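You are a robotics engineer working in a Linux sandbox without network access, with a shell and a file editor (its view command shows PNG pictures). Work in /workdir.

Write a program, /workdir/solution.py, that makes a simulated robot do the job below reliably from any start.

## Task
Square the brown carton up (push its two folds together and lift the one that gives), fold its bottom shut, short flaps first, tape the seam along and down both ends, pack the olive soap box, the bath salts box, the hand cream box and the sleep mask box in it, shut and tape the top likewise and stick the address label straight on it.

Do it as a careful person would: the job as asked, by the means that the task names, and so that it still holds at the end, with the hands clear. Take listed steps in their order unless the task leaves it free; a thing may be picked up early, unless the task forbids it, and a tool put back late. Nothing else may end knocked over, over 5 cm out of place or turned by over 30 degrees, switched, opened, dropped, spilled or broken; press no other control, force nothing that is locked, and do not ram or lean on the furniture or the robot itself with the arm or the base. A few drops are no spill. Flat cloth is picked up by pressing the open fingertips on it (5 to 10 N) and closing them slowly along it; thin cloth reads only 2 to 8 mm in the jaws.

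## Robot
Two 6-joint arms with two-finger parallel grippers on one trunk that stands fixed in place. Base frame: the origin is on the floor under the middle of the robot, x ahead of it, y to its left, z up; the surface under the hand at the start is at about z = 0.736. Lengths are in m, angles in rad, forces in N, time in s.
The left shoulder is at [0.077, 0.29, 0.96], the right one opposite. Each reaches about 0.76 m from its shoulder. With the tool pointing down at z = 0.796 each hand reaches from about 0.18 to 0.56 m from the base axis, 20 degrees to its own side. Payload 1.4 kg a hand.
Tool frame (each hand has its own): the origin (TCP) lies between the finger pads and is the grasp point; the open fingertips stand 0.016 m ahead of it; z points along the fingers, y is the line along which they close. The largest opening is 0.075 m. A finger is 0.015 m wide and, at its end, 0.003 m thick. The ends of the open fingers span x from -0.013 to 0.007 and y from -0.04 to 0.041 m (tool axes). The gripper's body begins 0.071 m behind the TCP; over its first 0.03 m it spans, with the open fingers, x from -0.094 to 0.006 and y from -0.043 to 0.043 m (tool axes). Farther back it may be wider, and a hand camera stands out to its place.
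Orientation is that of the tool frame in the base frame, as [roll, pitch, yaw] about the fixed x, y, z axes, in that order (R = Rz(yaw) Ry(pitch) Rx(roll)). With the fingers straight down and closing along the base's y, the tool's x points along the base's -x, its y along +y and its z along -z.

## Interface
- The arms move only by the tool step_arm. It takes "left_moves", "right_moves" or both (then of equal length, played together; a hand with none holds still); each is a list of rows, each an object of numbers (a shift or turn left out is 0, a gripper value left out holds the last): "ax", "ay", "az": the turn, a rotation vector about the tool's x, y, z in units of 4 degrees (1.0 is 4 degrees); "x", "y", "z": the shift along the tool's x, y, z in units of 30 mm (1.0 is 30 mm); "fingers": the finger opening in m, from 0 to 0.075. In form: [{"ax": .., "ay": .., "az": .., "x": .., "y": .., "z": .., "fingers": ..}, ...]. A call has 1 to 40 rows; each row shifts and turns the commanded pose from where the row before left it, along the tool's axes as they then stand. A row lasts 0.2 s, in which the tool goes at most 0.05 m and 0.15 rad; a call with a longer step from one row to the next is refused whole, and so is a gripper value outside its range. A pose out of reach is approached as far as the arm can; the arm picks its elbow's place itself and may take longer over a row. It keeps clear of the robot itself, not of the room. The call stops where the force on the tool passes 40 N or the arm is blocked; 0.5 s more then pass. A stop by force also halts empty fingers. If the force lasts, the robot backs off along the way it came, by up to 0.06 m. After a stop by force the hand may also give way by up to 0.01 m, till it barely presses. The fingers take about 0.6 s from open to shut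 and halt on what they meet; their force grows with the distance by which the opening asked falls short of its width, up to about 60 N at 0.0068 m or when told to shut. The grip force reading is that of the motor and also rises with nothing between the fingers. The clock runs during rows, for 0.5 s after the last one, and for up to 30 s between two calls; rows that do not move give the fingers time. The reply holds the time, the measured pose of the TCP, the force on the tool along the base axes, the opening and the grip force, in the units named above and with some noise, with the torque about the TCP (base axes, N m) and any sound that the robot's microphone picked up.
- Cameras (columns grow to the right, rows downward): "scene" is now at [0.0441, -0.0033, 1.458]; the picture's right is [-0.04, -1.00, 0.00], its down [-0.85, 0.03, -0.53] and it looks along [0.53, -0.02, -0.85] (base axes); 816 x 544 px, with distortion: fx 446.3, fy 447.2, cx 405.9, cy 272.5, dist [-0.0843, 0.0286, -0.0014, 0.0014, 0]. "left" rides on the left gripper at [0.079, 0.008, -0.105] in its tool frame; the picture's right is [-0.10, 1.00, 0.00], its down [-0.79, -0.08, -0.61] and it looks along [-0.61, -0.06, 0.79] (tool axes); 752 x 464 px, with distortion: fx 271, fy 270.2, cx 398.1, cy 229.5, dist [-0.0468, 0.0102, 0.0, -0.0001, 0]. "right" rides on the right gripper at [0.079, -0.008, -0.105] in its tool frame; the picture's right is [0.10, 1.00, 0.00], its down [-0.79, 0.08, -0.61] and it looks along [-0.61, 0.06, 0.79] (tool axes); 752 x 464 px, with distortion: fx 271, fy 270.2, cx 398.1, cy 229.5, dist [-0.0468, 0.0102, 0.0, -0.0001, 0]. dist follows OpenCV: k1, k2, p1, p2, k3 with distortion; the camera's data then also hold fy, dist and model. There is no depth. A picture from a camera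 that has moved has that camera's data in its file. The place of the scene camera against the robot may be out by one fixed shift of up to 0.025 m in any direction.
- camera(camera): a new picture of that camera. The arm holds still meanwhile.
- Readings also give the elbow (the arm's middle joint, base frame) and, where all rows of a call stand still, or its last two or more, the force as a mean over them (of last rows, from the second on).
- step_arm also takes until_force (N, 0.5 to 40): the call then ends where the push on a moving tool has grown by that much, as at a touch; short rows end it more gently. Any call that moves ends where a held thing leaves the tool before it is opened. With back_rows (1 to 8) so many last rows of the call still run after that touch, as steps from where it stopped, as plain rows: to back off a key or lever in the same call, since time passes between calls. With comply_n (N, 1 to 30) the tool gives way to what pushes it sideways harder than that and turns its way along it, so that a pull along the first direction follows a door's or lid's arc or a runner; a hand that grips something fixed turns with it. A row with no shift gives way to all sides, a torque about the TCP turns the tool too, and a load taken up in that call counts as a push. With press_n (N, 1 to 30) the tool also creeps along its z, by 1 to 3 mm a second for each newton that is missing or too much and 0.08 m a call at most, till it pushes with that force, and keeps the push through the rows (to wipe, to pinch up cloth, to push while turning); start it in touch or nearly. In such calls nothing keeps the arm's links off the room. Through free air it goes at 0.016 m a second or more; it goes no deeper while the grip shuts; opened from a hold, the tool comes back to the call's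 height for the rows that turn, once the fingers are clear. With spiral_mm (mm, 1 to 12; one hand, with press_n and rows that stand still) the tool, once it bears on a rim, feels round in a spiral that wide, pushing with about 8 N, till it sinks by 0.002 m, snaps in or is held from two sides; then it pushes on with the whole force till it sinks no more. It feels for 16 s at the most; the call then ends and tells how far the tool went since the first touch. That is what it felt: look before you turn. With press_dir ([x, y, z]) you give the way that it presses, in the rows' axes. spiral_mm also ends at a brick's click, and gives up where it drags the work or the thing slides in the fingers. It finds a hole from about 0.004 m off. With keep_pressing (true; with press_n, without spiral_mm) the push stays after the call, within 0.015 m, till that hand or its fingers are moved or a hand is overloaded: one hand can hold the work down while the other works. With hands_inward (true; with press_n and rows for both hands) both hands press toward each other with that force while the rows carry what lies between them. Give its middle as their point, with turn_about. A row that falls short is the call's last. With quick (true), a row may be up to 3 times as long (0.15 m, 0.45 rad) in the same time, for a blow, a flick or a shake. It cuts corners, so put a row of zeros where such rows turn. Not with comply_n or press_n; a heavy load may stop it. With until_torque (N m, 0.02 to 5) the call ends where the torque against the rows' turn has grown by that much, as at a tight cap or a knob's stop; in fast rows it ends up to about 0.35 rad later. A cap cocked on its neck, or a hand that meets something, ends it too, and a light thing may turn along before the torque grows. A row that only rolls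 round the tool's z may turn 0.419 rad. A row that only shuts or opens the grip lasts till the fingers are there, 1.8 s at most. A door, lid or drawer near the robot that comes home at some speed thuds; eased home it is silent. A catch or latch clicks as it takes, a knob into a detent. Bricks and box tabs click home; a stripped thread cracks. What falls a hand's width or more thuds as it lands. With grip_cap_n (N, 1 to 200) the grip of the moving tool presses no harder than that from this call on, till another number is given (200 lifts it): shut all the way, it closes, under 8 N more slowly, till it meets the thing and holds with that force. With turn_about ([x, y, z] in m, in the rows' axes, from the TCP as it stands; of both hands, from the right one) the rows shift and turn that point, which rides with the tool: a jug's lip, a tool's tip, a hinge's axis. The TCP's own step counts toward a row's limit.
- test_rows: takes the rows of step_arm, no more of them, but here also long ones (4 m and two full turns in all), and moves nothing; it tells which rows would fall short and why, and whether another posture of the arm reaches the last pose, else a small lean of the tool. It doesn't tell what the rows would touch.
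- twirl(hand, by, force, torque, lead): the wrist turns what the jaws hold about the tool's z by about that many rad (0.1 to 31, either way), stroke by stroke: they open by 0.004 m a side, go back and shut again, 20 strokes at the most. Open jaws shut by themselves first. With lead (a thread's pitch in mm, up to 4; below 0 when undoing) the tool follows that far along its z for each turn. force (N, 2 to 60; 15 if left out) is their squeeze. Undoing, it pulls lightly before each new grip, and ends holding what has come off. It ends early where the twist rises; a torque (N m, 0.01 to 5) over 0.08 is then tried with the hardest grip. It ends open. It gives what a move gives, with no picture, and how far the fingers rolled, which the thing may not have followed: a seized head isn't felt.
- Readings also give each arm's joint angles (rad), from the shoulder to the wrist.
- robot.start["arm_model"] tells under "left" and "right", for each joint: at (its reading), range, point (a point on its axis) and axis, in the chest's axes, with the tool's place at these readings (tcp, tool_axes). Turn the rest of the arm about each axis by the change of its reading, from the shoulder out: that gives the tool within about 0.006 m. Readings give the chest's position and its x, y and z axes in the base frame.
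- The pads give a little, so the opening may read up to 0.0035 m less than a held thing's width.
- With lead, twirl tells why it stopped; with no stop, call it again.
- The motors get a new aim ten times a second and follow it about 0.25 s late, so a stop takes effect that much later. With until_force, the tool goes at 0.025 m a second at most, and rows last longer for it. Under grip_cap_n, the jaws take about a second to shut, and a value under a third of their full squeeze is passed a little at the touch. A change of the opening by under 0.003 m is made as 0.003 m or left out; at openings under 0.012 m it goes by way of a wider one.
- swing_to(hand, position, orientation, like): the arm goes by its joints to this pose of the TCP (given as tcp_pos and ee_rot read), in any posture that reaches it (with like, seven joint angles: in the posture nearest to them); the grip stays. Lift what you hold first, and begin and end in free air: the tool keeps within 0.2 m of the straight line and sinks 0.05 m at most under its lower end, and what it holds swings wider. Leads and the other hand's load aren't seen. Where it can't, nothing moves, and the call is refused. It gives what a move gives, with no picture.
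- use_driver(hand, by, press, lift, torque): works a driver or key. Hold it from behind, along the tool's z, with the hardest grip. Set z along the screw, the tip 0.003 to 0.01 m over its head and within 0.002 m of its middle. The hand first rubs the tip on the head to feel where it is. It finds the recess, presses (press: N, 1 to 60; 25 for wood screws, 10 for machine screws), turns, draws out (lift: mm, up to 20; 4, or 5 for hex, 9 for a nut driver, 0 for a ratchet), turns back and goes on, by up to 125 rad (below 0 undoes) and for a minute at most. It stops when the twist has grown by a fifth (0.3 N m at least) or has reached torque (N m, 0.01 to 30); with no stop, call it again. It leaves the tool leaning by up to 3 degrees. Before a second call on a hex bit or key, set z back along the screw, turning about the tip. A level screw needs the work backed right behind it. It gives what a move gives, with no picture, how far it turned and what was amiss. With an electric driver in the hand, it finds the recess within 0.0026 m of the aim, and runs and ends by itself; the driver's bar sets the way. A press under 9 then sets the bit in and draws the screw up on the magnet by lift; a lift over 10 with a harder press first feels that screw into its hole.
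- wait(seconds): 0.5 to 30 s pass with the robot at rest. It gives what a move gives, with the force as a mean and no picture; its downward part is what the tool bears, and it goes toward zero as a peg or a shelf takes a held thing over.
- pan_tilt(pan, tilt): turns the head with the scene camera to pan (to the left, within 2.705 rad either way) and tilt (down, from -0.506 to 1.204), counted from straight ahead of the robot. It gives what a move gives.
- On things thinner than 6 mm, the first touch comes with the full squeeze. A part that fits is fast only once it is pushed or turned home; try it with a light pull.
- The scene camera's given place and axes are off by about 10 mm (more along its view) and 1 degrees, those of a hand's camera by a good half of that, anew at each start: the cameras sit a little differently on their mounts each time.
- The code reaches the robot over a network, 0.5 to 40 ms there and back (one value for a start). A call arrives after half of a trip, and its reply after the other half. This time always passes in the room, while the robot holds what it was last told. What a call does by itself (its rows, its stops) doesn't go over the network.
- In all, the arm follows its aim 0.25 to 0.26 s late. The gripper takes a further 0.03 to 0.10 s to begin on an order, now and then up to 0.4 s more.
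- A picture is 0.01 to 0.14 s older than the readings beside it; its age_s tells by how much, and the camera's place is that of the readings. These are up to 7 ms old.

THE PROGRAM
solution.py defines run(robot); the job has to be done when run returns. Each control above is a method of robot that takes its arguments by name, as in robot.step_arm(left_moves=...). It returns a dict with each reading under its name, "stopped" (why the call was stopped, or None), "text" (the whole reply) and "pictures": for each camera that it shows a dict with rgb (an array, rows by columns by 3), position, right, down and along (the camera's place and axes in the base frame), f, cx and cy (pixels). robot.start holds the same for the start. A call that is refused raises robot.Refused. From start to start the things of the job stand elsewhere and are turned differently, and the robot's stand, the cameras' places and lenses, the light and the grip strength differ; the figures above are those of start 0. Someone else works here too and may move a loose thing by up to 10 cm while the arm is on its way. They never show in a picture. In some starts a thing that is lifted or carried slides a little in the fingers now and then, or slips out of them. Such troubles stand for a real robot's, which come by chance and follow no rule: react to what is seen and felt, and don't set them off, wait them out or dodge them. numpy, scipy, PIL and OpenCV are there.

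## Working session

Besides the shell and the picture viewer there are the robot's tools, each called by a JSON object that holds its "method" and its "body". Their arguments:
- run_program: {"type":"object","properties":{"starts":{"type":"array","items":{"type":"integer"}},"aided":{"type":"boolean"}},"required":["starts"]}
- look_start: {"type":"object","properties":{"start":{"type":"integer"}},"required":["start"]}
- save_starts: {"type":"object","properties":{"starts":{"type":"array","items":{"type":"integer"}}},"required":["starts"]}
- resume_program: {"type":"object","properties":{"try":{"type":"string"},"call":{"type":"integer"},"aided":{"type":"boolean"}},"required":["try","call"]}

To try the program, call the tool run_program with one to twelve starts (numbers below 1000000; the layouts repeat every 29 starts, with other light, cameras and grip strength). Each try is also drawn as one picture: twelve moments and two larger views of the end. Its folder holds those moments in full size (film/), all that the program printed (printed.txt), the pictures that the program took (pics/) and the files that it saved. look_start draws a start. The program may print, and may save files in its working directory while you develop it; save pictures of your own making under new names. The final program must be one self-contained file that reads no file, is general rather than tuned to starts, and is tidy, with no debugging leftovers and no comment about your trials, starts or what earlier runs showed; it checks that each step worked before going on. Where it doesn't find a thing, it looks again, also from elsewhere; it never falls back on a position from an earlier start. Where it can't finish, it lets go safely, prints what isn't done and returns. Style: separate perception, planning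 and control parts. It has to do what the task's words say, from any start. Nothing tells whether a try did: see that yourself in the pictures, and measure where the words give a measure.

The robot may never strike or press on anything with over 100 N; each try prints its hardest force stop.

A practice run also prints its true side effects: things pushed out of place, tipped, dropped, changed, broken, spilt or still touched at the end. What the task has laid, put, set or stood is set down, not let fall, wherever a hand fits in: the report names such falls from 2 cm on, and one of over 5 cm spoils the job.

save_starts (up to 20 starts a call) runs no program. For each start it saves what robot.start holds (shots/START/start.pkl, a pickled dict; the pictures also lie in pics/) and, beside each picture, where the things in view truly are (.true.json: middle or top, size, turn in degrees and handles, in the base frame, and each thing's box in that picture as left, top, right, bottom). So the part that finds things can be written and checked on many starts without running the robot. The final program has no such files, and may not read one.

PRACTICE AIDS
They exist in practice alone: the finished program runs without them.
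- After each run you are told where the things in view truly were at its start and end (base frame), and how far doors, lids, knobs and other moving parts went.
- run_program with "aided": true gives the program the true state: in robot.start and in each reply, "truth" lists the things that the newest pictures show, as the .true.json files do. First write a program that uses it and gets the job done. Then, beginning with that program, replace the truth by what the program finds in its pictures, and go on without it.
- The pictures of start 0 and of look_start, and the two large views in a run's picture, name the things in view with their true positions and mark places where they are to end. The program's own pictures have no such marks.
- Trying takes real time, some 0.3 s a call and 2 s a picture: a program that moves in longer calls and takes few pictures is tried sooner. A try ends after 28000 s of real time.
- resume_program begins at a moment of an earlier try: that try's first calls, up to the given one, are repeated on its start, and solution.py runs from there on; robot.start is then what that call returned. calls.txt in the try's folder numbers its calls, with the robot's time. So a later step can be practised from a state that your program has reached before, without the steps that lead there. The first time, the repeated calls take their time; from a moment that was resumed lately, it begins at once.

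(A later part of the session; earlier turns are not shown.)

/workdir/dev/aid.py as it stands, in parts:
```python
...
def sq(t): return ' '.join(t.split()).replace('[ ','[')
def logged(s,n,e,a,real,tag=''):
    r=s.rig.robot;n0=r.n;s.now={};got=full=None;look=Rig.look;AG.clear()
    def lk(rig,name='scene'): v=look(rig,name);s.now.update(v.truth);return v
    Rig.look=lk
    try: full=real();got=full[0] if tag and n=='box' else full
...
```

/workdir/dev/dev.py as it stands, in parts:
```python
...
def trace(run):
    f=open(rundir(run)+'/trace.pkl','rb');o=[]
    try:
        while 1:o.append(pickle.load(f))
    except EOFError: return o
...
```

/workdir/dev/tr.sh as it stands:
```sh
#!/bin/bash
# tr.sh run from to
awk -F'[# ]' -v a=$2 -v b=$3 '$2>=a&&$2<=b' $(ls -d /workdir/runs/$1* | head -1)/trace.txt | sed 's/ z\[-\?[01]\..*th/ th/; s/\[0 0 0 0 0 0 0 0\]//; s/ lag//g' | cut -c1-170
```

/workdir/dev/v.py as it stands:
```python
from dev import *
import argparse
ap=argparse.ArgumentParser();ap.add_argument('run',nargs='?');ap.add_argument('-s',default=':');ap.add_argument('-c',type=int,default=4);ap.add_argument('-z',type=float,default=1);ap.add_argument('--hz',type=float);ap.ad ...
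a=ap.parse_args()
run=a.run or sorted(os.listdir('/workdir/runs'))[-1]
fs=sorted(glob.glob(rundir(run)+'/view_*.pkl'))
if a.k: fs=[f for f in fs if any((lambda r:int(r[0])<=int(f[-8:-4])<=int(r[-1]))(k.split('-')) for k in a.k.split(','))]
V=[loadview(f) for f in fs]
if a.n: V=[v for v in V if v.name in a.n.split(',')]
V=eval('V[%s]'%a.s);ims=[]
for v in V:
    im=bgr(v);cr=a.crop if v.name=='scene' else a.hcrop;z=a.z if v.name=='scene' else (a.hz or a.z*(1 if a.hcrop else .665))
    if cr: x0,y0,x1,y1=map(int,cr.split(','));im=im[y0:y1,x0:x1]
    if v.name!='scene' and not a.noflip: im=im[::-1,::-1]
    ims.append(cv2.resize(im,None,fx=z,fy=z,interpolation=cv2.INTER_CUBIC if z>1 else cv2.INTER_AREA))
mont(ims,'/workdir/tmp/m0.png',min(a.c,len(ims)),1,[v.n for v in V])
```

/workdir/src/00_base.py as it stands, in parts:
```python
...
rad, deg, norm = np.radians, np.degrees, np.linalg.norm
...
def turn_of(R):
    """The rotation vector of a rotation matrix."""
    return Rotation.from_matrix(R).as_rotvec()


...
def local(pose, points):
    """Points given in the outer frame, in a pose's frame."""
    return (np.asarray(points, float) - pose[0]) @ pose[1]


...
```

```bash
cd /workdir; bash dev/tr.sh 110_start128 146 172; sed -n 1,252p src/10_control.py
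```

```text
#148 find carton d[-6 6 -1] r[0 0 -3] th72 up[1 0 0 -7] lo[0 0 0 0] ERR d[0 2 -3] r[0 0 1] th-0 up[2 1 2 1] lo[0 -1 0 0] ag0.69
#149 take_gun:380 r[2 -3 -1] P[0 0 0] w59.8 C[457 -128 873] y-94 th73 [-1 -2 0 -8 0 1 0 0]
#150 take_gun:380 r[-3 2 -3] P[0 0 1] w59.8 C[457 -128 873] y-94 th73 [-1 -2 0 -8 0 1 0 0]
#151 take_gun:380 r[-3 1 1] P[0 0 1] w59.8 C[457 -128 873] y-94 th73 [-1 -2 0 -8 0 1 0 0]
#153 gun d[1 -1 0] r[0 0 0] ERR d[3 -1 0] r[0 0 0]
#154 take_gun:383 r[-1 -1 2] P[0 0 1] w59.8 C[457 -128 873] y-94 th73 [-1 -2 0 -8 0 1 1 0]
#155 take_gun:383 r[-1 2 -2] P[0 0 2] w59.8 C[457 -128 873] y-94 th73 [-1 -2 0 -8 0 1 1 0]
#156 take_gun:383 r[2 -1 3] P[0 0 1] w59.8 C[457 -128 873] y-94 th73 [-1 -2 0 -8 0 1 1 0]
#157 take_gun:384 r[3 -1 3] P[0 0 0] w21.8 C[457 -128 873] y-94 th73 [-1 -2 0 -8 0 1 1 0]
#158 move_gun:413 r[13 2 17] P[-2 -2 -4] w21.6 C[457 -128 873] y-94 th73 [-1 -2 0 -8 0 1 0 0]
#159 lay_gun:390 r[14 1 31] P[0 -3 -10] w21.6 C[457 -128 873] y-94 th73 [-1 -2 0 -8 0 1 0 0]
#160 lay_gun:391 r[1 7 -4] P[-1 -1 -1] w56.6 C[457 -128 873] y-94 th73 [-1 -2 0 -8 0 1 0 0]
#163 perform:158 l[0 0 0] P[0 0 0] w0.0 r[0 0 0] P[0 0 0] w56.6 C[457 -128 873] y-94 th73 [-1 -2 0 -8 0 1 0 0]
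#164 perform:158 r[-4 4 1] P[0 -1 -1] w74.4 C[457 -128 873] y-94 th73 [-1 -2 0 -8 0 1 0 0]
#165 back_off:823 r[-1 2 -2] P[0 0 1] w74.6 C[457 -128 873] y-94 th73 [-1 -2 0 -8 0 1 0 0]
#166 rest:37 l[1 -1 1] P[-1 0 0] w0.0 C[457 -128 873] y-94 th73 [-1 -2 0 -8 0 1 0 0]
#167 rest:37 r[-1 2 -1] P[1 -1 0] w0.0 C[457 -128 873] y-94 th73 [-1 -2 -1 -8 0 1 0 0]
#170 find carton d[1 0 -1] r[0 0 0] th72 up[1 0 0 -7] lo[0 0 0 0] ERR d[1 2 -3] r[0 0 0] th-0 up[2 1 1 1] lo[0 -1 0 0] ag0.71


# ======================================================================================
# Control: moving the arms and taking pictures
# ======================================================================================

class View:
    """A picture with its camera."""

    def __init__(self, name, picture, q, give, widths):
        self.name, self.q, self.give, self.widths, self.rgb = name, q, give, widths, picture["rgb"]
        self.told = (np.array(picture["position"], float),
                     Rotation.from_matrix(np.column_stack([picture[k] for k in ("right", "down", "along")])).as_matrix())
        self.pose, self.hands, self.balls = self.told, {}, {}
        self.focal = vec(picture["f"], picture.get("fy", picture["f"]))
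        self.centre = vec(picture["cx"], picture["cy"])
        self.dist = np.array(picture.get("dist", np.zeros(5)), float)

    def _distortion(self, x, y):
        k1, k2, p1, p2, k3 = self.dist
        r = np.minimum(x * x + y * y, 4.0)
        return 1 + r * (k1 + r * (k2 + r * k3)), 2 * p1 * x * y + p2 * (r + 2 * x * x), p1 * (r + 2 * y * y) + 2 * p2 * x * y

    def project(self, points, pose=None):
        P = local(pose or self.pose, points)
        depth = np.maximum(P[..., 2], 1e-3)
        x, y = P[..., 0] / depth, P[..., 1] / depth
        gain, dx, dy = self._distortion(x, y)
        return np.stack([x * gain + dx, y * gain + dy], -1) * self.focal + self.centre

    def rays(self, pixels):
        xd, yd = np.moveaxis((np.asarray(pixels, float) - self.centre) / self.focal, -1, 0)
        x, y = xd, yd
        for _ in range(10):
            gain, dx, dy = self._distortion(x, y)
            x, y = (xd - dx) / gain, (yd - dy) / gain
        return np.stack([x, y, np.ones_like(x)], -1) @ self.pose[1].T


class Rig:
    """The robot, moved in true poses: makes up for the readings' errors, friction, loads and pushes."""

    ROW_SHIFT, ROW_TURN = 0.044, 0.135

    def __init__(self, robot):
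        self.robot, self.reading = robot, robot.start
        self.arm = {hand: TrueArm(hand) for hand in HANDS}
        self.mount = {name: np.zeros(6) for name in HANDS + ("scene",)}
        self.home = {hand: self.read_joints(hand) for hand in HANDS}
        self.sent = {hand: self.read_pose(hand) for hand in HANDS}
        self.aim = {hand: self.pose(hand) for hand in HANDS}
        self.lead = {hand: np.zeros(6) for hand in HANDS}
        self.trim = {hand: np.zeros(6) for hand in HANDS}
        self.load = {hand: Load() for hand in HANDS}

    def call(self, name, **arguments):
        try:
            reply = getattr(self.robot, name)(**arguments)
        except self.robot.Refused as refusal:
            raise Unfinished("the robot refused: %s" % refusal) from None
        if "left_tcp_pos" in reply:
            self.reading = reply
        return reply

    def read_pose(self, hand):
        return (np.array(self.reading[hand + "_tcp_pos"]),
                Rotation.from_euler("xyz", self.reading[hand + "_ee_rot"]).as_matrix())

    def read_joints(self, hand):
        coarse = np.array(self.reading[hand + "_joint angles"])[[0, 1, 3, 4, 5, 6]]
        fine = NOMINAL[hand].joints(self.read_pose(hand))
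        return fine if np.abs(fine - coarse).max() < 0.02 else coarse

    def torques(self, hand):
        """What loads the motors, from how far they are off their commands."""
        return STIFFNESS * np.clip(self.read_joints(hand) - NOMINAL[hand].joints(self.sent[hand]), -0.4, 0.4)

    def joints(self, hand):
        return self.arm[hand].from_reading(self.read_joints(hand)) + GIVE * self.torques(hand)

    def pose(self, hand):
        return self.arm[hand].forward(self.joints(hand))

    def width(self, hand):
        return self.reading[hand + "_grip_width"]

    def where(self, hand):
        """The place of the hand's working point."""
        return place(self.pose(hand), self.load[hand].point)

    def lag(self, hand):
        """Where the working point is, less where it was aimed."""
        return self.where(hand) - place(self.aim[hand], self.load[hand].point)

    def push(self, hand):
        """The force that the working point exerts, from the motors' loads."""
        arm, q, load = self.arm[hand], self.joints(hand), self.load[hand]
        torques = -self.torques(hand) - STIFFNESS * self.lead[hand] - load.weight * arm.jacobian(q, load.centre)[2]
        trust = 1 / vec(0.4, 0.6, 0.5, 0.07, 0.07, 0.07)
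        return np.linalg.lstsq(arm.jacobian(q, load.point).T * trust[:, None], torques * trust, rcond=None)[0]

    def look(self, name="scene"):
        picture = self.call("camera", camera=name)["pictures"][name]
        view = View(name, picture, {hand: self.read_joints(hand) for hand in HANDS},
                    {hand: GIVE * self.torques(hand) for hand in HANDS}, {hand: self.width(hand) for hand in HANDS})
        self.correct(view)
        return view

    def correct(self, view, hands=HANDS):
        """Give a view the true poses of its camera and of the hands."""
        for hand in hands:
            q = self.arm[hand].from_reading(view.q[hand]) + view.give[hand]
            view.hands[hand] = self.arm[hand].forward(q)
            if hands is HANDS:
                view.balls[hand] = self.arm[hand].balls(q, view.widths[hand])
        mount = self.mount[view.name]
        view.pose = compose(view.told, (mount[:3], turn(mount[3:])))
        if view.name != "scene":
            view.pose = compose(view.hands[view.name], compose(invert(NOMINAL[view.name].forward(view.q[view.name])), view.pose))

    def turn_head(self, pan, tilt):
        self.call("pan_tilt", pan=float(pan), tilt=float(tilt))

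    def wait(self, seconds):
        self.call("wait", seconds=float(seconds))

    def _commands(self, hand, poses):
        """What to command for these true poses, with the lead that overcomes each joint's friction."""
        arm = self.arm[hand]
        before, lead, commands, leads = arm.joints(self.aim[hand]), self.lead[hand], [], []
        for pose in poses:
            q = arm.joints(pose)
            friction = vec(0.005, 0.006, 0.009, 0.009, 0.007, 0.006)
            friction[1] += 0.0011 * abs(arm.gravity_torques(q)[1])
            lead = np.clip(lead + 3.0 * (q - before), -friction, friction)
            wanted = arm.to_reading(q) + lead + self.trim[hand] + arm.strain(q, self.load[hand], push_of(pose))
            wanted[2] = max(wanted[2], 0.3)
            commands.append(NOMINAL[hand].forward(np.clip(wanted, JOINT_MIN + 0.003, JOINT_MAX - 0.003)))
            leads.append(lead)
            before = q
        return commands, leads

    def anchor(self, hand):
        """Make the robot's commanded pose known again, where the hand now is."""
        arm, q = self.arm[hand], self.joints(hand)
        q[1] -= 2.5 * min(arm.outreach(q), 0.0)
        self.aim[hand], self.lead[hand], self.trim[hand] = arm.forward(q), np.zeros(6), np.zeros(6)
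        command = self._commands(hand, [self.aim[hand]])[0][0]
        try:
            self.call("swing_to", hand=hand, position=command[0].tolist(), like=self.reading[hand + "_joint angles"],
                      orientation=Rotation.from_matrix(command[1]).as_euler("xyz").tolist())
            self.sent[hand] = command
        except Unfinished:
            self.sent[hand] = self.read_pose(hand)

    def relax(self):
        """Stop pushing on anything, and forget the loads that are gone."""
        for hand in HANDS:
            self.aim[hand], self.trim[hand] = self.pose(hand), np.zeros(6)
        self.move(hold=10, **self.aim)
        self.load = {hand: load if self.width(hand) > load.least else Load() for hand, load in self.load.items()}

    def follow(self, paths, fingers=None, hold=0, late=False, **options):
        """Play a pose per row for each hand named. The fingers go to their openings at once, or `late` on the way."""
        count = max(len(path) for path in paths.values()) + hold
        paths = {hand: list(path) + [path[-1]] * (count - len(path)) for hand, path in paths.items()}
        plans = {hand: self._commands(hand, path) for hand, path in paths.items()}
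        steps = []
        for i in range(count):
            ends = {hand: (plan[0][i - 1] if i else self.sent[hand], plan[0][i]) for hand, plan in plans.items()}
            parts = int(max(np.max(np.divide(apart(*pair), (0.049, 0.147))) for pair in ends.values())) + 1
            steps += [(i, {hand: blend(*pair, (k + 1) / parts) for hand, pair in ends.items()}) for k in range(parts)]
        for first in range(0, len(steps), 40):
            moves = {hand + "_moves": [] for hand in paths}
            for i, step in steps[first:first + 40]:
                for hand, command in step.items():
                    shift, R = compose(invert(self.sent[hand]), command)
                    row = dict(zip(("x", "y", "z", "ax", "ay", "az"), np.r_[shift / 0.03, deg(turn_of(R)) / 4].tolist()))
                    if fingers and hand in fingers and (i > count - 4 or not late):
                        row["fingers"] = float(np.clip(fingers[hand], 0.0, OPEN))
                    moves[hand + "_moves"].append(row)
                    self.sent[hand], self.aim[hand], self.lead[hand] = command, paths[hand][i], plans[hand][1][i]
            reply = self.call("step_arm", **moves, **options)
            if reply["stopped"] or "out of reach" in reply["text"]:
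                grazed = "left the tool" in reply["text"] and not any(self.load[hand].source for hand in paths)
                for hand in HANDS:          # a stop changes the commands of both
                    paths.setdefault(hand, [self.aim[hand]] * count)
                    self.sent[hand] = self.read_pose(hand)
                    self.anchor(hand)
                if grazed:
                    reached = np.argmin(np.sum([[apart(pose, self.aim[hand])[0] for pose in path] for hand, path in paths.items()], 0))
                    return self.follow({hand: path[reached:] for hand, path in paths.items()}, fingers, 0, late, **options)
                raise Unfinished("an arm was stopped: %s" % (reply["stopped"] or "out of reach"))

    def move(self, step=0.03, fingers=None, hold=0, **ways):
        """Move each hand named in straight lines through its poses, the hands in step with each other."""
        ways = {hand: way if isinstance(way, list) else [way] for hand, way in ways.items()}
        legs = max(len(way) for way in ways.values())
        ways = {hand: [self.aim[hand]] + way + [way[-1]] * (legs - len(way)) for hand, way in ways.items()}
        limit = (min(step, self.ROW_SHIFT), min(5 * step, self.ROW_TURN))
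        paths = {hand: [] for hand in ways}
        for i in range(legs):
            rows = 1 + int(max(max(*np.divide(apart(way[i], way[i + 1]), limit), norm(push_of(way[i]) - push_of(way[i + 1])) / 3)
                               for way in ways.values()))
            for hand, way in ways.items():
                paths[hand] += [blend(way[i], way[i + 1], (k + 1) / rows) for k in range(rows)]
        self.follow(paths, fingers, hold)

    def sweep(self, fingers, step=0.04, **ways):
        """Move each hand named evenly in its joints through these joint angles: for long ways through free air.

        The fingers close only at the end, when nothing is between them any more."""
        limit = (min(step, self.ROW_SHIFT), min(5 * step, self.ROW_TURN))
        paths = {}
        for hand, way in ways.items():
            arm, path = self.arm[hand], [self.aim[hand]]
            for a, b in zip([arm.joints(self.aim[hand])] + way, way):
                dense = [arm.forward(a + (b - a) * t) for t in np.linspace(0, 1, 2 + int(np.abs(b - a).max() / 0.015))]
                for pose, following in zip(dense[1:], dense[2:]):
                    if np.max(np.divide(apart(path[-1], following), limit)) > 1:
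                        path.append(pose)
                path += [dense[-1]] * 2
            paths[hand] = path[1:-1]
        self.follow(paths, fingers, late=any(opening < self.width(hand) for hand, opening in fingers.items()))

    def grip(self, most=200, **openings):
        """Set the fingers' openings; they squeeze with no more than `most` N."""
        self.follow({hand: [self.aim[hand]] * (4 if most > 60 else 7) for hand in openings}, openings, grip_cap_n=most)

    def shortfall(self, hand, pose):
        """By how much each joint is short of a pose, as far as its range goes."""
        arm = self.arm[hand]
        return arm.from_reading(np.clip(arm.to_reading(arm.joints(pose)), JOINT_MIN, JOINT_MAX)) - self.joints(hand)

    def steer(self, hand):
        """In touch: trim the commands toward the aim, across the way that the hand pushes."""
        aim, push = self.aim[hand], push_of(self.aim[hand])
        wanted = shifted(aim, push * (self.lag(hand) @ push) / max(push @ push, 1e-9))
        self.trim[hand] = np.clip(self.trim[hand] + 0.7 * self.shortfall(hand, wanted), -0.25, 0.25)

    def settle(self, *hands, rounds=2, within=0.0015):
        """In free air: trim the commands until the hands are where they are aimed."""
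        for _ in range(rounds):
            off = [hand for hand in hands if norm(self.lag(hand)) > within or apart(self.pose(hand), self.aim[hand])[1] > 0.012]
            if not off:
                return
            for hand in off:
                if norm(self.lag(hand)) > 0.006 and self.push(hand) @ unit(self.lag(hand)) < -11:
                    raise Unfinished("the %s hand has met something" % hand)
                error = self.shortfall(hand, self.aim[hand])
                self.trim[hand], self.lead[hand] = np.clip(self.trim[hand] + error, -0.25, 0.25), self.lead[hand] + 3 * error
            self.follow({hand: [self.aim[hand]] for hand in off})
```

```bash
cd /workdir && cat src/70_perform.py && sed -n 350,475p src/60_moves.py; python3 - <<'E'
import sys;sys.path.insert(0,'/workdir/dev')
from aid import *
for t in trace('110_start128'):
    if 156<=t['n']<=165:
        g=t['T'].get('red tape gun');print(t['n'],g and (g['centre'],g['yaw'],g['tilt'],g['handles']),np.round(t['pose']['right'][0],3),np.round(t['aim']['right'][0],3),np.round(deg(turn_of(t['pose']['right'][1]@t['aim']['right'][1].T))))
E
```

```text
# ======================================================================================
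# Control: performing a planned manoeuvre
# ======================================================================================

def go(rig, table, boxes, hand, goal, fingers=None, margins=(0.025, 0.008)):
    """Bring an arm to some joint angles, round the things."""
    fingers = {} if fingers is None or abs(fingers - rig.width(hand)) < 0.002 else {hand: fingers}
    space, start = Space(rig, table, boxes, **fingers), rig.arm[hand].joints(rig.aim[hand])
    if fingers or np.abs(goal - start).max() > 0.001:
        way = next(filter(None, (space.route(hand, start, goal, margin) for margin in margins)), None)
        if way is None:
            raise Unfinished("the %s arm has no free way" % hand)
        rig.trim[hand] = np.zeros(6)
        rig.sweep(fingers, **{hand: way})


class Performance(Actor):
    """Plays a planned manoeuvre on the robot, and plans the rest anew after each look."""

    def __init__(self, rig, senses, plan):
        super().__init__(plan.chosen)
        self.rig, self.senses, self.plan = rig, senses, plan

    def see(self, sense, expected, *details):
        self.plan.seen.append(getattr(self.senses, sense)(expected, *details))
        if self.plan.ease() < TIGHT:
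            self.plan.improve()
        if self.plan.ease(with_following=False) < -ROOMY:
            raise Unfinished("the work has moved out of reach")
        return self.plan.seen[-1]

    def go(self, hand, pose, fingers=None):
        go(self.rig, self.plan.space.table, self.plan.space.things + self.work, hand, self.rig.arm[hand].joints(pose), fingers)

    def travel(self, fingers=None, **poses):
        """Bring the hands through free air to poses, one after the other."""
        for hand, pose in poses.items():
            self.go(hand, pose, fingers)
        self.rig.settle(*poses)

    def rest(self, *hands):
        for hand in hands:
            self.go(hand, WATCH[hand], 0.0)

    def move(self, step, fingers=None, hold=0, steer=(), settle=(), within=0.035, **ways):
        """Move in straight lines, by `step` a row. Then the hands in `steer` or `settle` make up for their lag."""
        self.rig.move(step, fingers, hold, **ways)
        for hand in ways:
            if self.rig.width(hand) < self.rig.load[hand].least:
                raise Unfinished("the %s hand has lost its hold" % hand)
            if norm(self.rig.lag(hand)) > within:
                raise Unfinished("the %s hand has slipped or is caught" % hand)
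        self.rig.settle(*settle)
        for hand in steer:
            self.rig.steer(hand)

    def seat(self, hand):
        """If the wrist has come down on a flap, it gets by when it leans back; a box that has slid down slides back in a light grip."""
        rig, aim, short = self.rig, self.rig.aim[hand], self.rig.lag(hand)[2]
        if short > 0.012:
            leaning = swung(aim, aim[0], 0.07 * cross(level(aim[0] - rig.arm[hand].shoulder), UP))
            rig.move(0.01, **{hand: [above(aim, short + 0.012), above(leaning, short + 0.012), leaning, aim]})
        if rig.lag(hand)[2] > 0.012:
            for most in (3, GENTLE):
                rig.grip(most, **{hand: 0.0})
        rig.steer(hand)

    def withdraw(self, hand, way):
        """Move up along the part of a way that lies above the hand."""
        self.rig.move(0.015, **{hand: [pose for pose in way[:-1] if pose[0][2] > self.rig.pose(hand)[0][2]] + way[-1:]})

    def grip(self, **openings):
        self.rig.grip(**openings)

    def take(self, hand, thickness, load=Load(), most=200):
        """Shut a hand on something that thick."""
        self.rig.grip(most, **{hand: 0.0})
        least = max(0.4 * thickness, thickness - 0.012, EMPTY)
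        if not least < self.rig.width(hand) < 1.2 * thickness + 0.005:
            self.release(hand, 0.025)
            raise Unfinished("the %s hand has missed its grip" % hand)
        self.rig.load[hand] = load._replace(source=self.rig.load[hand].source or self.rig.aim[hand][:2], least=max(least / 2, EMPTY))

    def bear(self, hand, load):
        """Say what a shut hand holds."""
        self.rig.load[hand] = load._replace(source=load.source or self.rig.load[hand].source, least=self.rig.load[hand].least)

    def release(self, hand, by):
        self.rig.load[hand], self.rig.trim[hand] = Load(), self.rig.trim[hand] * (self.rig.load[hand].weight < 2)
        self.rig.grip(**{hand: self.rig.width(hand) + by})

    def recover(self, manoeuvre, hand, pose):
        plan = best_plan(Space(self.rig, self.plan.space.table, self.plan.space.things), [partial(manoeuvre, hand=hand, pose=pose, work=self.work)])
        with suppress(Unfinished):
            plan.manoeuvre(Performance(self.rig, self.senses, plan))

    def let_go(self):
        """After a trouble: put back what is carried, and lift the hands off the work. Only the label stays in the fingers."""
        rig = self.rig
        with suppress(Unfinished):
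            rig.relax()
        for hand, load in sorted(rig.load.items(), key=lambda item: item[1].weight):
            if load.weight:
                self.recover(back_off, hand, rig.aim[hand])
                self.recover(put_back, hand, load.source)
            with suppress(Unfinished):
                if rig.width(hand) > BOARD / 3:
                    self.release(hand, 0.025)
            if apart(rig.aim[hand], WATCH[hand])[0] > 0.05:
                self.recover(back_off, hand, rig.aim[hand])
    carton, tilt = fold_flaps(do, carton, deepest)
    do.among(carton.panels())
    do.rest("right")
    return draw(do, carton, "left", lambda carton: long_flap_grip(carton, "left", tilt, 42),
                lambda do, carton: run_tape(do, carton, taping_grip(do)), -80, -55, -30)


def crease(do, carton):
    """Press both long flaps right down with the fingertips, so that they spring back less."""
    R = {hand: slanting(carton.pose, SIDE[hand] * do.choose(5, 30, 60), do.choose(-15, 5, 30), 90 - 90 * SIDE[hand] + do.choose(-60, 0, 60)) for hand in HANDS}

    def tips(angle, force):
        do.among(carton.folded(SIDES, max(angle, 30)).panels())
        return {hand: touching(carton.flap(SIDE_WALL[hand], UPPER, rad(angle)), (-0.045, -BOARD / 2, 0.06), R[hand], force * Y) for hand in HANDS}

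    do.travel(0.0, **tips(8, 0))
    carton = do.see("carton", carton)
    for angle, force in ((30, 0), (50, 3), (70, 4), (90, 6), (90, 6), (65, 0), (40, 0), (15, 0)):
        do.move(0.01, **tips(angle, force))
    return carton.folded(SIDES, 43)


# ---- Taping

def gun_load(grip, point=None):
    return load_of(grip, GUN_BALLS, GUN_WEIGHT, GUN_CENTRE, point)


def take_gun(do, gun, grip, around=(), most=200):
    do.among(within_frame(gun, GUN_BOXES) + list(around))
    do.travel(0.06, right=above(compose(gun, grip), 0.07))
    gun = do.see("gun", gun)
    do.among(within_frame(gun, GUN_BOXES) + list(around))
    do.move(0.015, settle=["right"], right=[above(compose(gun, grip), height) for height in (0.06, 0.0)])
    do.take("right", 2 * HANDLE[1][1], gun_load(grip), most)
    do.among(around)
    return gun


def lay_gun(do, gun, grip, around=()):
    do.move(0.012, right=[compose(gun, grip), pushing(compose(gun, grip), -2 * UP)])
    do.release("right", 0.035)
    do.among(within_frame(gun, GUN_BOXES) + list(around))
    do.move(0.025, right=above(compose(gun, grip), 0.07))


def carrying_grip(do, gun, yaw):
    """The right hand's pose on the gun as it lies. At a yaw of 0 its camera is over the handle, at 180 over the roll."""
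    grip = vec(do.choose(-0.09, -0.07, -0.06), HANDLE[0][0][1], -0.003), tool(yaw, do.choose(-30, 0, 30) if yaw else do.choose(-5, 5, 45))
    return grip if gun[1][2, 2] > 0 else compose(ABOUT_HANDLE, grip)


def gun_spot(do, gun, side):
    """A free place for the gun to lie on one of its sides."""
    pose = vec(do.choose(0.3, 0.46, 0.62), do.choose(-0.68, -0.52, -0.25), gun[0][2]), rot_z(rad(do.choose(-140, 45, 110))) @ side
    do.fit_in(pose, GUN_BALLS, GUN_FEET)
    return pose


def move_gun(do, gun, yaw, goal):
    """Lay the gun in another pose near by."""
    grip = carrying_grip(do, gun, yaw)
    gun, lift = take_gun(do, gun, grip), do.choose(0.01, 0.015, 0.1)
    do.move(0.012, right=[above(compose(blend(gun, goal, t), grip), lift) for t in (0.0, 0.5, 1.0)])
    lay_gun(do, goal, grip)
    return goal


def shift_gun(do, gun, yaw, following):
    """Lay the gun where a manoeuvre can follow."""
    goal = move_gun(do, gun, yaw, gun_spot(do, gun, rot_z(-heading(gun[1][:, 0])) @ gun[1]))
    do.ahead(following, goal)
    return goal


def draw_gun(do, gun, yaw):
    """Slide the gun by its roll to where it can be taken."""
    shift = vec(do.choose(-0.2, -0.08, 0.1), do.choose(-0.12, 0.08, 0.2), 0.0)
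    way = [shifted(gun, t * shift) for t in (0.0, 0.3, 0.65, 1.0)]
    rolls = [(place(pose, ROLL), rot_z(heading(gun[1][:, 0]))) for pose in way]
    do.fit_in(way[-1], GUN_BALLS, GUN_FEET)
    slide(do, (rolls[0], GUN_BOXES[1][1]), rolls[1:], {"right": (-0.25, 0.0)}, partial(do.see, "gun", gun), 9)
    do.ahead(take_gun, way[-1], carrying_grip(do, gun, yaw))
    return way[-1]


def right_gun(do, gun, yaw):
    """Turn the gun over from its hub onto its plate.

    Its nose stays on the table while it swivels in a light grip into line with the fingers, and again after the wrist has rolled it."""
    pitch, point, nose = do.choose(25, 40, 55), HANDLE[0][0] - 0.015 * X, vec(0.15, 0.0, -0.025)
    first, last = ((point, tool(0, do.choose(0, 25, 45), roll)) for roll in (yaw, yaw + 180))
    in_line, goal = (point, tool(0, 90, yaw + 180)), gun_spot(do, gun, np.eye(3))

    def swivelling(gun, lying, raised):
        return [compose(gun, swung(blend(lying, raised, t), nose, t * rad(pitch) * Y)) for t in np.linspace(0.2, 1, 5)]

    gun = take_gun(do, gun, compose(ABOUT_HANDLE, first), most=10)
    rising, sinking = swivelling(compose(gun, ABOUT_HANDLE), first, compose(ABOUT_HANDLE, in_line)), swivelling(goal, last, in_line)[::-1]
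    do.bear("right", Load(weight=GUN_WEIGHT / 2))
    do.move(0.012, right=rising)
    do.take("right", 2 * HANDLE[1][1], gun_load(in_line))
    do.move(0.012, right=above(rising[-1], 0.06))
    do.travel(right=above(sinking[0], 0.06))
    do.move(0.012, right=sinking[0])
    do.take("right", 2 * HANDLE[1][1], Load(weight=GUN_WEIGHT / 2), 10)
    do.move(0.012, right=sinking[1:])
    lay_gun(do, goal, last)
    return goal


def taping_grip(do):
    """The right hand's pose on the gun for taping; the wrist reaches it only if the gun lies well turned to the left."""
    return vec(-0.06, HANDLE[0][0][1], -0.003), tool(180, do.choose(-15, 0, 8))


def lift_gun(do, gun, around=()):
    """Take the gun up for taping; gives where it lay, and the grip."""
    grip = taping_grip(do)
    gun = take_gun(do, gun, grip, around)
    do.move(0.025, right=[above(compose(gun, grip), height) for height in (0.002, 0.08)])
    return gun, grip


def tape(do, carton, gun):
    gun, grip = lift_gun(do, gun, carton.panels())
156 ([0.567, -0.566, 0.77], -17.0, 0, [[0.473, -0.554, 0.77]]) [ 0.5   -0.559  0.77 ] [ 0.498 -0.558  0.768] [-0. -0.  0.]
157 ([0.567, -0.566, 0.77], -17.0, 0, [[0.473, -0.555, 0.77]]) [ 0.501 -0.559  0.77 ] [ 0.498 -0.558  0.768] [-0. -0.  0.]
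158 ([0.464, -0.589, 0.771], 38.0, 2, [[0.401, -0.661, 0.772]]) [ 0.427 -0.639  0.8  ] [ 0.415 -0.64   0.783] [ 1. -4. -0.]
159 ([0.464, -0.589, 0.771], 39.0, 1, [[0.402, -0.661, 0.771]]) [ 0.428 -0.64   0.799] [ 0.415 -0.64   0.768] [ 0. -4. -0.]
160 ([0.464, -0.59, 0.77], 38.0, 0, [[0.402, -0.662, 0.77]]) [ 0.416 -0.634  0.763] [ 0.415 -0.64   0.768] [ 2. -0.  0.]
163 ([0.464, -0.59, 0.77], 38.0, 0, [[0.402, -0.662, 0.77]]) [ 0.416 -0.634  0.763] [ 0.416 -0.634  0.763] [-0.  0. -0.]
164 ([0.464, -0.59, 0.77], 38.0, 0, [[0.402, -0.662, 0.77]]) [ 0.412 -0.63   0.764] [ 0.416 -0.634  0.763] [ 1.  1. -0.]
165 ([0.464, -0.59, 0.77], 38.0, 0, [[0.402, -0.662, 0.77]]) [ 0.408 -0.638  0.85 ] [ 0.41  -0.64   0.852] [0. 0. 0.]
```

```bash
cd /workdir && sed -n 625,730p src/60_moves.py; sed -n 800,830p src/60_moves.py; grep -v "heard: rip" runs/110_start145/log.txt | cut -c1-200 | sed -n '/step 4/,/step 5/p'
```

```text
# ---- Packing

GENTLE = 14


def box_grip(do, half, *leans):
    """A hand's pose on one of the goods, which it holds across its width."""
    return holding((do.choose(-1, 0, 1) * (half[0] - 0.016), 0.0, max(half[2] - 0.024, 0.006 - half[2])), tool(0, do.choose(*leans)))


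def pick_box(do, hand, name, box, grip, around):
    """Take one of the goods. The fingers may come at it askew and nudge its neighbours, and draw it out sideways."""
    (pose, half), opening = box, min(2 * box[1][1] + 0.024, OPEN)
    askew = compose((do.choose(-0.5, 0.0, 0.5) * (opening / 2 - half[1]) * Y, rot_x(rad(do.choose(-12, 0, 12)))), grip)
    aside = vec(do.choose(-0.05, 0.0, 0.05), do.choose(-0.05, 0.0, 0.05), 0.0)

    def at(shift, height):
        return compose(pose, shifted(askew, shift + height * UP))

    do.among([box] + around)
    do.travel(opening, **{hand: at(aside * X, 0.06)})
    pose = do.see("box", pose, name, half, hand)
    do.among([(pose, half)] + around)
    do.mind(2 * box_gaps(stacked(around), place(at(0, 0), TIP + np.outer((-1, 1), opening / 2 * Y))).min() - 0.006)
    do.move(0.02, settle=[hand], **{hand: at(0.8 * aside * X, 0.04)})
    do.move(0.012, **{hand: at(0, 0)})
    do.take(hand, 2 * half[1], load_of(grip, filling(half, 0.012), 1.0), GENTLE)
    do.among(around)
    do.move(0.02, **{hand: [at(0.8 * aside, 0.018), at(aside, 0.05)]})


def put_box(do, hand, box, grip, entry, around, look=None):
    """Bring a box down from a height to its place, or to that which a look then gives. It may come down on an edge, and rock flat."""
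    tilt, shift = rad(do.choose(-26, 0, 26)), vec(do.choose(-0.04, 0.0, 0.04), do.choose(-0.04, 0.0, 0.04), entry)
    sway = rad([do.choose(-25, 0, 25), do.choose(-25, 0, 25), 0.0])

    def way_to(goal):
        point, R = compose(goal, compose(((0.003 + abs(tilt) * box[1][1]) * UP, rot_x(tilt)), grip))
        return [(point + shift * (t * t, t * t, t), turn(t * t * sway) @ R) for t in (1.0, 0.75, 0.5, 0.3, 0.15, 0.0)]

    do.among(around)
    do.travel(**{hand: way_to(box[0])[0]})
    way = way_to(look() if look else box[0])
    try:
        do.move(0.015, settle=[hand], within=0.018, **{hand: way[:3]})
        do.move(0.01, within=0.05, **{hand: way[3:]})
        do.seat(hand)
        do.move(0.01, **{hand: pushing(way[-1], -1.5 * UP)})
        do.release(hand, 0.009)
    finally:
        do.withdraw(hand, way[-2::-1])
        do.among(around)


def put_in(do, hand, half, grip, carton, packed, loose=()):
    """Set a box down in the next quarter of the carton; it and those packed before are given in the carton's frame.

    The far row goes close to its wall, and gives way up to that when the fingers bring the near row."""
    end = -np.sign(packed[-1][0][0][0]) if len(packed) % 2 else SIDE[hand]
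    x = half[0] + do.choose(0.003, 0.008, 0.015)
    y = SHORT / 2 - half[1] - do.choose(0.007, 0.009, 0.012) if len(packed) < 2 else do.choose(-0.04, -0.025, -0.005)
    box = (vec(end * x, y, half[2] - SHORT_HINGE + BOARD / 2), rot_z(np.pi * (end > 0))), half
    do.mind(1.0, *(box_gaps(stacked([other]), corners((box[0], half + 0.002 * Y))).min() for other in packed))

    def look():
        """From here on the hand keeps within the walls, which the fingers may brush, and within the flaps."""
        seen = do.see("carton", carton)
        do.among([(compose(pose, (-(0.03 + BOARD * (index < 4)) * Y, np.eye(3))), size + 0.03 * Y) for index, (pose, size) in enumerate(seen.panels()[:8])]
                 + within_frame(seen.pose, [(shifted(pose, 0.008 * Y * (pose[0][1] > 0)), size) for pose, size in packed]))
        return compose(seen.pose, box[0])

    put_box(do, hand, within_frame(carton.pose, [box])[0], grip, 0.19, carton.panels() + list(loose), look)
    return box


def try_packing(do, carton, halves, hand, packed=()):
    """A rehearsal of packing boxes of these half sizes. The right hand needs room beside the carton, where it is handed them."""
    do.mind(-0.1 * (carton.pose[0][1] + 0.16) if hand == "right" else 1.0)
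    for half in halves:
        do.take(hand, 2 * half[1])
        packed = [*packed, put_in(do, hand, half, box_grip(do, half, -30, -10, 20), carton, packed)]


def pack(do, carton, hand, name, box, packed, loose):
    grip = box_grip(do, box[1], -30, -10, 20)
    pick_box(do, hand, name, box, grip, carton.panels() + loose)
    return put_in(do, hand, box[1], grip, carton, packed, loose)


def move_box(do, hand, name, box, goal, around):
    grip = box_grip(do, box[1], -40, 0, 45)
    pick_box(do, hand, name, box, grip, around)
    put_box(do, hand, (goal, box[1]), grip, 0.06, around)
    return goal


def draw_box(do, hand, name, box):
    """Slide one of the goods out of a tight spot, to where it can be taken."""
    shift = vec(do.choose(-0.2, -0.06, 0.1), do.choose(-0.12, 0.0, 0.12), 0.0)
    way = [shifted(box[0], t * shift) for t in (0.3, 0.65, 1.0)]
    for pose in way:
        do.fit_in(pose, filling(box[1] - 0.008, 0.008), CORNERS[::2] * box[1])
    slide(do, box, way, {hand: (0.0, 0.0)}, partial(do.see, "box", box[0], name, box[1], hand, True))
    do.ahead(lambda do: pick_box(do, hand, name, (way[-1], box[1]), box_grip(do, box[1], -40, 0, 45), TRUNK))
    carton = do.see("carton", carton)
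    do.bear("left", Load())
    do.move(0.01, left=at((-0.013, 0.062), (-0.029, 0.04), (-0.038, 0.012)))
    do.move(0.015, right=dabs(goal(), R, 0.04, 0.015)[:-1])
    do.release("left", 0.014)
    do.move(0.01, left=at((-0.075, 0.018), (-0.13, 0.06)))
    do.move(0.015, right=above(dabs(goal(), R, 0.015)[0], 0.03))


def smooth_label(do, carton, label):
    way = dabs(label, dabbing(do), 0.045, 0.022, 0.0, -0.022, -0.045)
    do.among(carton.panels())
    do.travel(0.045, right=above(way[0], 0.02))
    do.see("carton", carton)
    do.move(0.015, right=way + [above(way[-1], 0.02)])


# ---- Getting clear after a trouble

def back_off(do, hand, pose, work):
    """Lift a hand from where it is."""
    back = backed(pose, do.choose(0.0, 0.04, 0.06))
    do.among(work)
    do.move(0.015, **{hand: [back, above(back, do.choose(0.0, 0.05, 0.06))]})


def put_back(do, hand, pose, work):
    """Bring a hand's load back to where it was taken."""
    do.among(work)
    do.travel(**{hand: shifted(pose, vec(do.choose(-0.04, 0.0, 0.04), do.choose(-0.04, 0.0, 0.04), do.choose(0.02, 0.06, 0.07)))})
    do.move(0.012, **{hand: above(pose, 0.002)})
== step 4 at call 325 t 617 cpu 107
> #325 pack (-0.05 0.04 0) 
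  #350 stopped in row 12 (right hand): the force on the tool passed its limit at 43 N (the readings are from after the stop); the commanded pose is now the measured one
Trouble with packing the olive soap box: the right hand has slipped or is caught.
#376 find box d[-20 7 24] r[0 0 81] ERR d[0 -1 1] r[0 0 90]
> #388 pack (-0.03 0.06 0) 
#391 box d[-1 2 0] r[0 0 2] ERR d[2 0 1] r[0 0 -88]
  #396 heard: thud | stopped in row 7 (right hand): the held thing left the tool; the commanded pose is now the measured one
Trouble with packing the olive soap box: an arm was stopped: stopped in row 7 (right hand): the held thing left the tool; the commanded pose is now the measured one.
> #445 pack (-0.05 0.05 0) 
== step 5 at call 466 t 856 cpu 140
```

```bash
cd /workdir && cat > tmp/h5.py <<'E'
import sys;sys.path.insert(0,'/workdir/dev')
from aid import *
run,a,b,name=sys.argv[1],int(sys.argv[2]),int(sys.argv[3]),sys.argv[4];h=sys.argv[5]
for t in trace(run):
    if a<=t['n']<=b:
        g=next((v for k,v in t['T'].items() if name in k),None);p=t['pose'][h]
        print(sq('%d %s %s hand%s lag%s w%.0f'%(t['n'],t['where'],g and '%s y%s t%s in%s'%(np.int32(np.array(g['centre'])*1000),g['yaw'],g['tilt'],np.int32(local(p,g['centre'])*1000)),np.int32(p[0]*1000),np.int32((p[0]-t['aim'][h][0])*1000),t['w'][h]*1000)))
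E
python3 tmp/h5.py 110_start145 332 356 soap right; python3 tmp/h5.py 110_start145 388 400 soap right; bash dev/tr.sh 110_start145 338 352; rm -f tmp/m0.png; python3 dev/v.py 110_start145 -k 338-341,353-360,390-391 -c 3 --crop 250,60,750,440 -z 0.9
```

```text
332 pick_box:652 [350 76 752] y108.0 t0 in[17 0 11] hand[356 58 759] lag[0 0 0] w74
333 pick_box:653 [352 77 752] y109.0 t0 in[16 1 9] hand[357 59 758] lag[1 0 0] w53
334 pick_box:655 [360 69 801] y110.0 t2 in[19 0 10] hand[367 49 807] lag[1 0 -1] w52
335 put_box:668 [465 -164 949] y12.0 t83 in[-7 0 32] hand[447 -162 977] lag[7 1 8] w50
336 put_box:668 [446 -167 930] y11.0 t84 in[-9 0 33] hand[430 -163 960] lag[-9 0 -8] w50
337 put_box:668 [456 -165 935] y12.0 t83 in[-7 0 33] hand[439 -163 965] lag[0 0 -3] w50
340 put_box:671 [472 -169 841] y12.0 t83 in[-8 0 32] hand[456 -166 871] lag[0 0 -2] w50
341 put_box:671 [473 -172 843] y10.0 t84 in[-10 1 33] hand[456 -166 873] lag[0 0 0] w50
342 put_box:672 [503 -158 788] y14.0 t80 in[-9 1 33] hand[483 -155 816] lag[24 11 37] w50
343 put_box:673 [504 -157 790] y15.0 t80 in[-10 1 31] hand[485 -154 817] lag[26 13 38] w50
344 put_box:673 [505 -157 790] y15.0 t80 in[-10 2 31] hand[485 -154 817] lag[26 13 38] w50
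345 put_box:673 [505 -157 790] y14.0 t80 in[-10 2 31] hand[485 -153 817] lag[26 13 38] w50
346 put_box:674 [505 -157 789] y15.0 t80 in[-10 1 32] hand[485 -153 816] lag[27 13 38] w50
347 put_box:677 [452 -179 913] y10.0 t84 in[-8 1 32] hand[438 -174 943] lag[-13 -7 -25] w50
348 perform:158 [450 -179 912] y10.0 t85 in[-8 0 32] hand[436 -174 942] lag[-1 0 0] w50
349 back_off:823 [433 -182 1000] y10.0 t85 in[-6 0 31] hand[421 -179 1029] lag[-1 0 0] w50
350 put_back:829 [369 48 826] y151.0 t82 in[-9 1 35] hand[371 51 862] lag[2 4 43] w50
353 perform:158 [350 55 775] y100.0 t90 in[-7 -8 87] hand[372 51 860] lag[0 0 0] w75
354 back_off:823 [350 55 775] y100.0 t90 in[-12 0 149] hand[376 46 922] lag[0 -1 0] w75
355 rest:37 [350 55 775] y100.0 t90 in[-12 0 149] hand[376 46 922] lag[0 -1 0] w75
356 rest:37 [350 55 775] y100.0 t90 in[-304 -394 382] hand[340 -510 1050] lag[0 0 0] w0
389 pick_box:647 [350 55 775] y100.0 t90 in[-29 -15 84] hand[342 49 864] lag[0 0 0] w56
392 pick_box:651 [350 55 775] y100.0 t90 in[-21 -12 65] hand[344 51 844] lag[0 0 0] w56
393 pick_box:652 [350 55 775] y100.0 t90 in[0 -2 29] hand[357 52 803] lag[0 -1 -1] w56
394 pick_box:653 [350 52 777] y103.0 t82 in[4 -5 27] hand[360 54 803] lag[2 0 -2] w32
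395 pick_box:655 [331 47 826] y107.0 t82 in[3 -6 27] hand[340 50 853] lag[0 0 -2] w32
396 put_box:668 [397 43 761] y-25.0 t90 in[-3 -75 222] hand[425 2 990] lag[-68 173 -18] w0
399 perform:158 [397 43 761] y-25.0 t90 in[3 -76 227] hand[429 -2 994] lag[0 0 0] w0
400 back_off:823 [397 43 761] y-25.0 t90 in[0 -86 268] hand[428 -12 1036] lag[0 -1 0] w0
#339 carton d[2 11 0] r[0 0 -2] th91 up[0 0 0 0] lo[88 90 89 90] ERR d[1 0 -1] r[-1 0 0] th-0 up[0 -1 0 1] lo[0 1 -1 0] ag0.74
#340 put_box:671 r[0 0 -3] P[0 -1 0] w50.3 C[441 -188 789] y-99 th89 [90 0 0 90 0 1 0 -1]
#341 put_box:671 r[0 0 0] P[0 -1 1] w50.3 C[441 -188 789] y-99 th89 [90 0 0 90 0 1 0 -1]
#342 put_box:672 r[26 12 39] P[5 2 -10] w50.3 C[473 -171 788] y-101 th89 [90 90 0 90 0 0 -3 -1]
#343 put_box:673 r[28 14 40] P[4 1 -9] w50.3 C[465 -175 788] y-102 th89 [90 90 0 90 0 0 -1 -1]
#344 put_box:673 r[28 14 40] P[4 1 -9] w50.5 C[465 -175 788] y-102 th89 [90 90 0 90 0 0 -1 -1]
#345 put_box:673 r[29 14 40] P[3 1 -9] w50.3 C[465 -175 788] y-102 th89 [90 90 0 90 0 0 -1 -1]
#346 put_box:674 r[29 14 39] P[6 2 -17] w50.3 C[465 -175 788] y-102 th89 [90 90 0 90 0 0 -1 -1]
#347 put_box:677 r[-14 -8 -27] P[0 0 0] w50.3 C[448 -181 789] y-102 th89 [90 90 0 0 0 -2 -1 -1]
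#348 perform:158 l[-3 0 0] P[1 0 0] w0.0 r[-2 0 0] P[0 0 0] w50.3 C[448 -181 789] y-102 th89 [90 90 0 0 0 -2 -1 -1]
#349 back_off:823 r[-1 -1 0] P[1 0 -1] w50.3 C[448 -181 789] y-102 th89 [90 90 0 0 0 -2 -1 -1]
#350 put_back:829 r[3 4 44] P[1 8 -14] w50.3 C[446 -179 788] y-102 th89 [90 0 0 90 0 0 -1 0]
```

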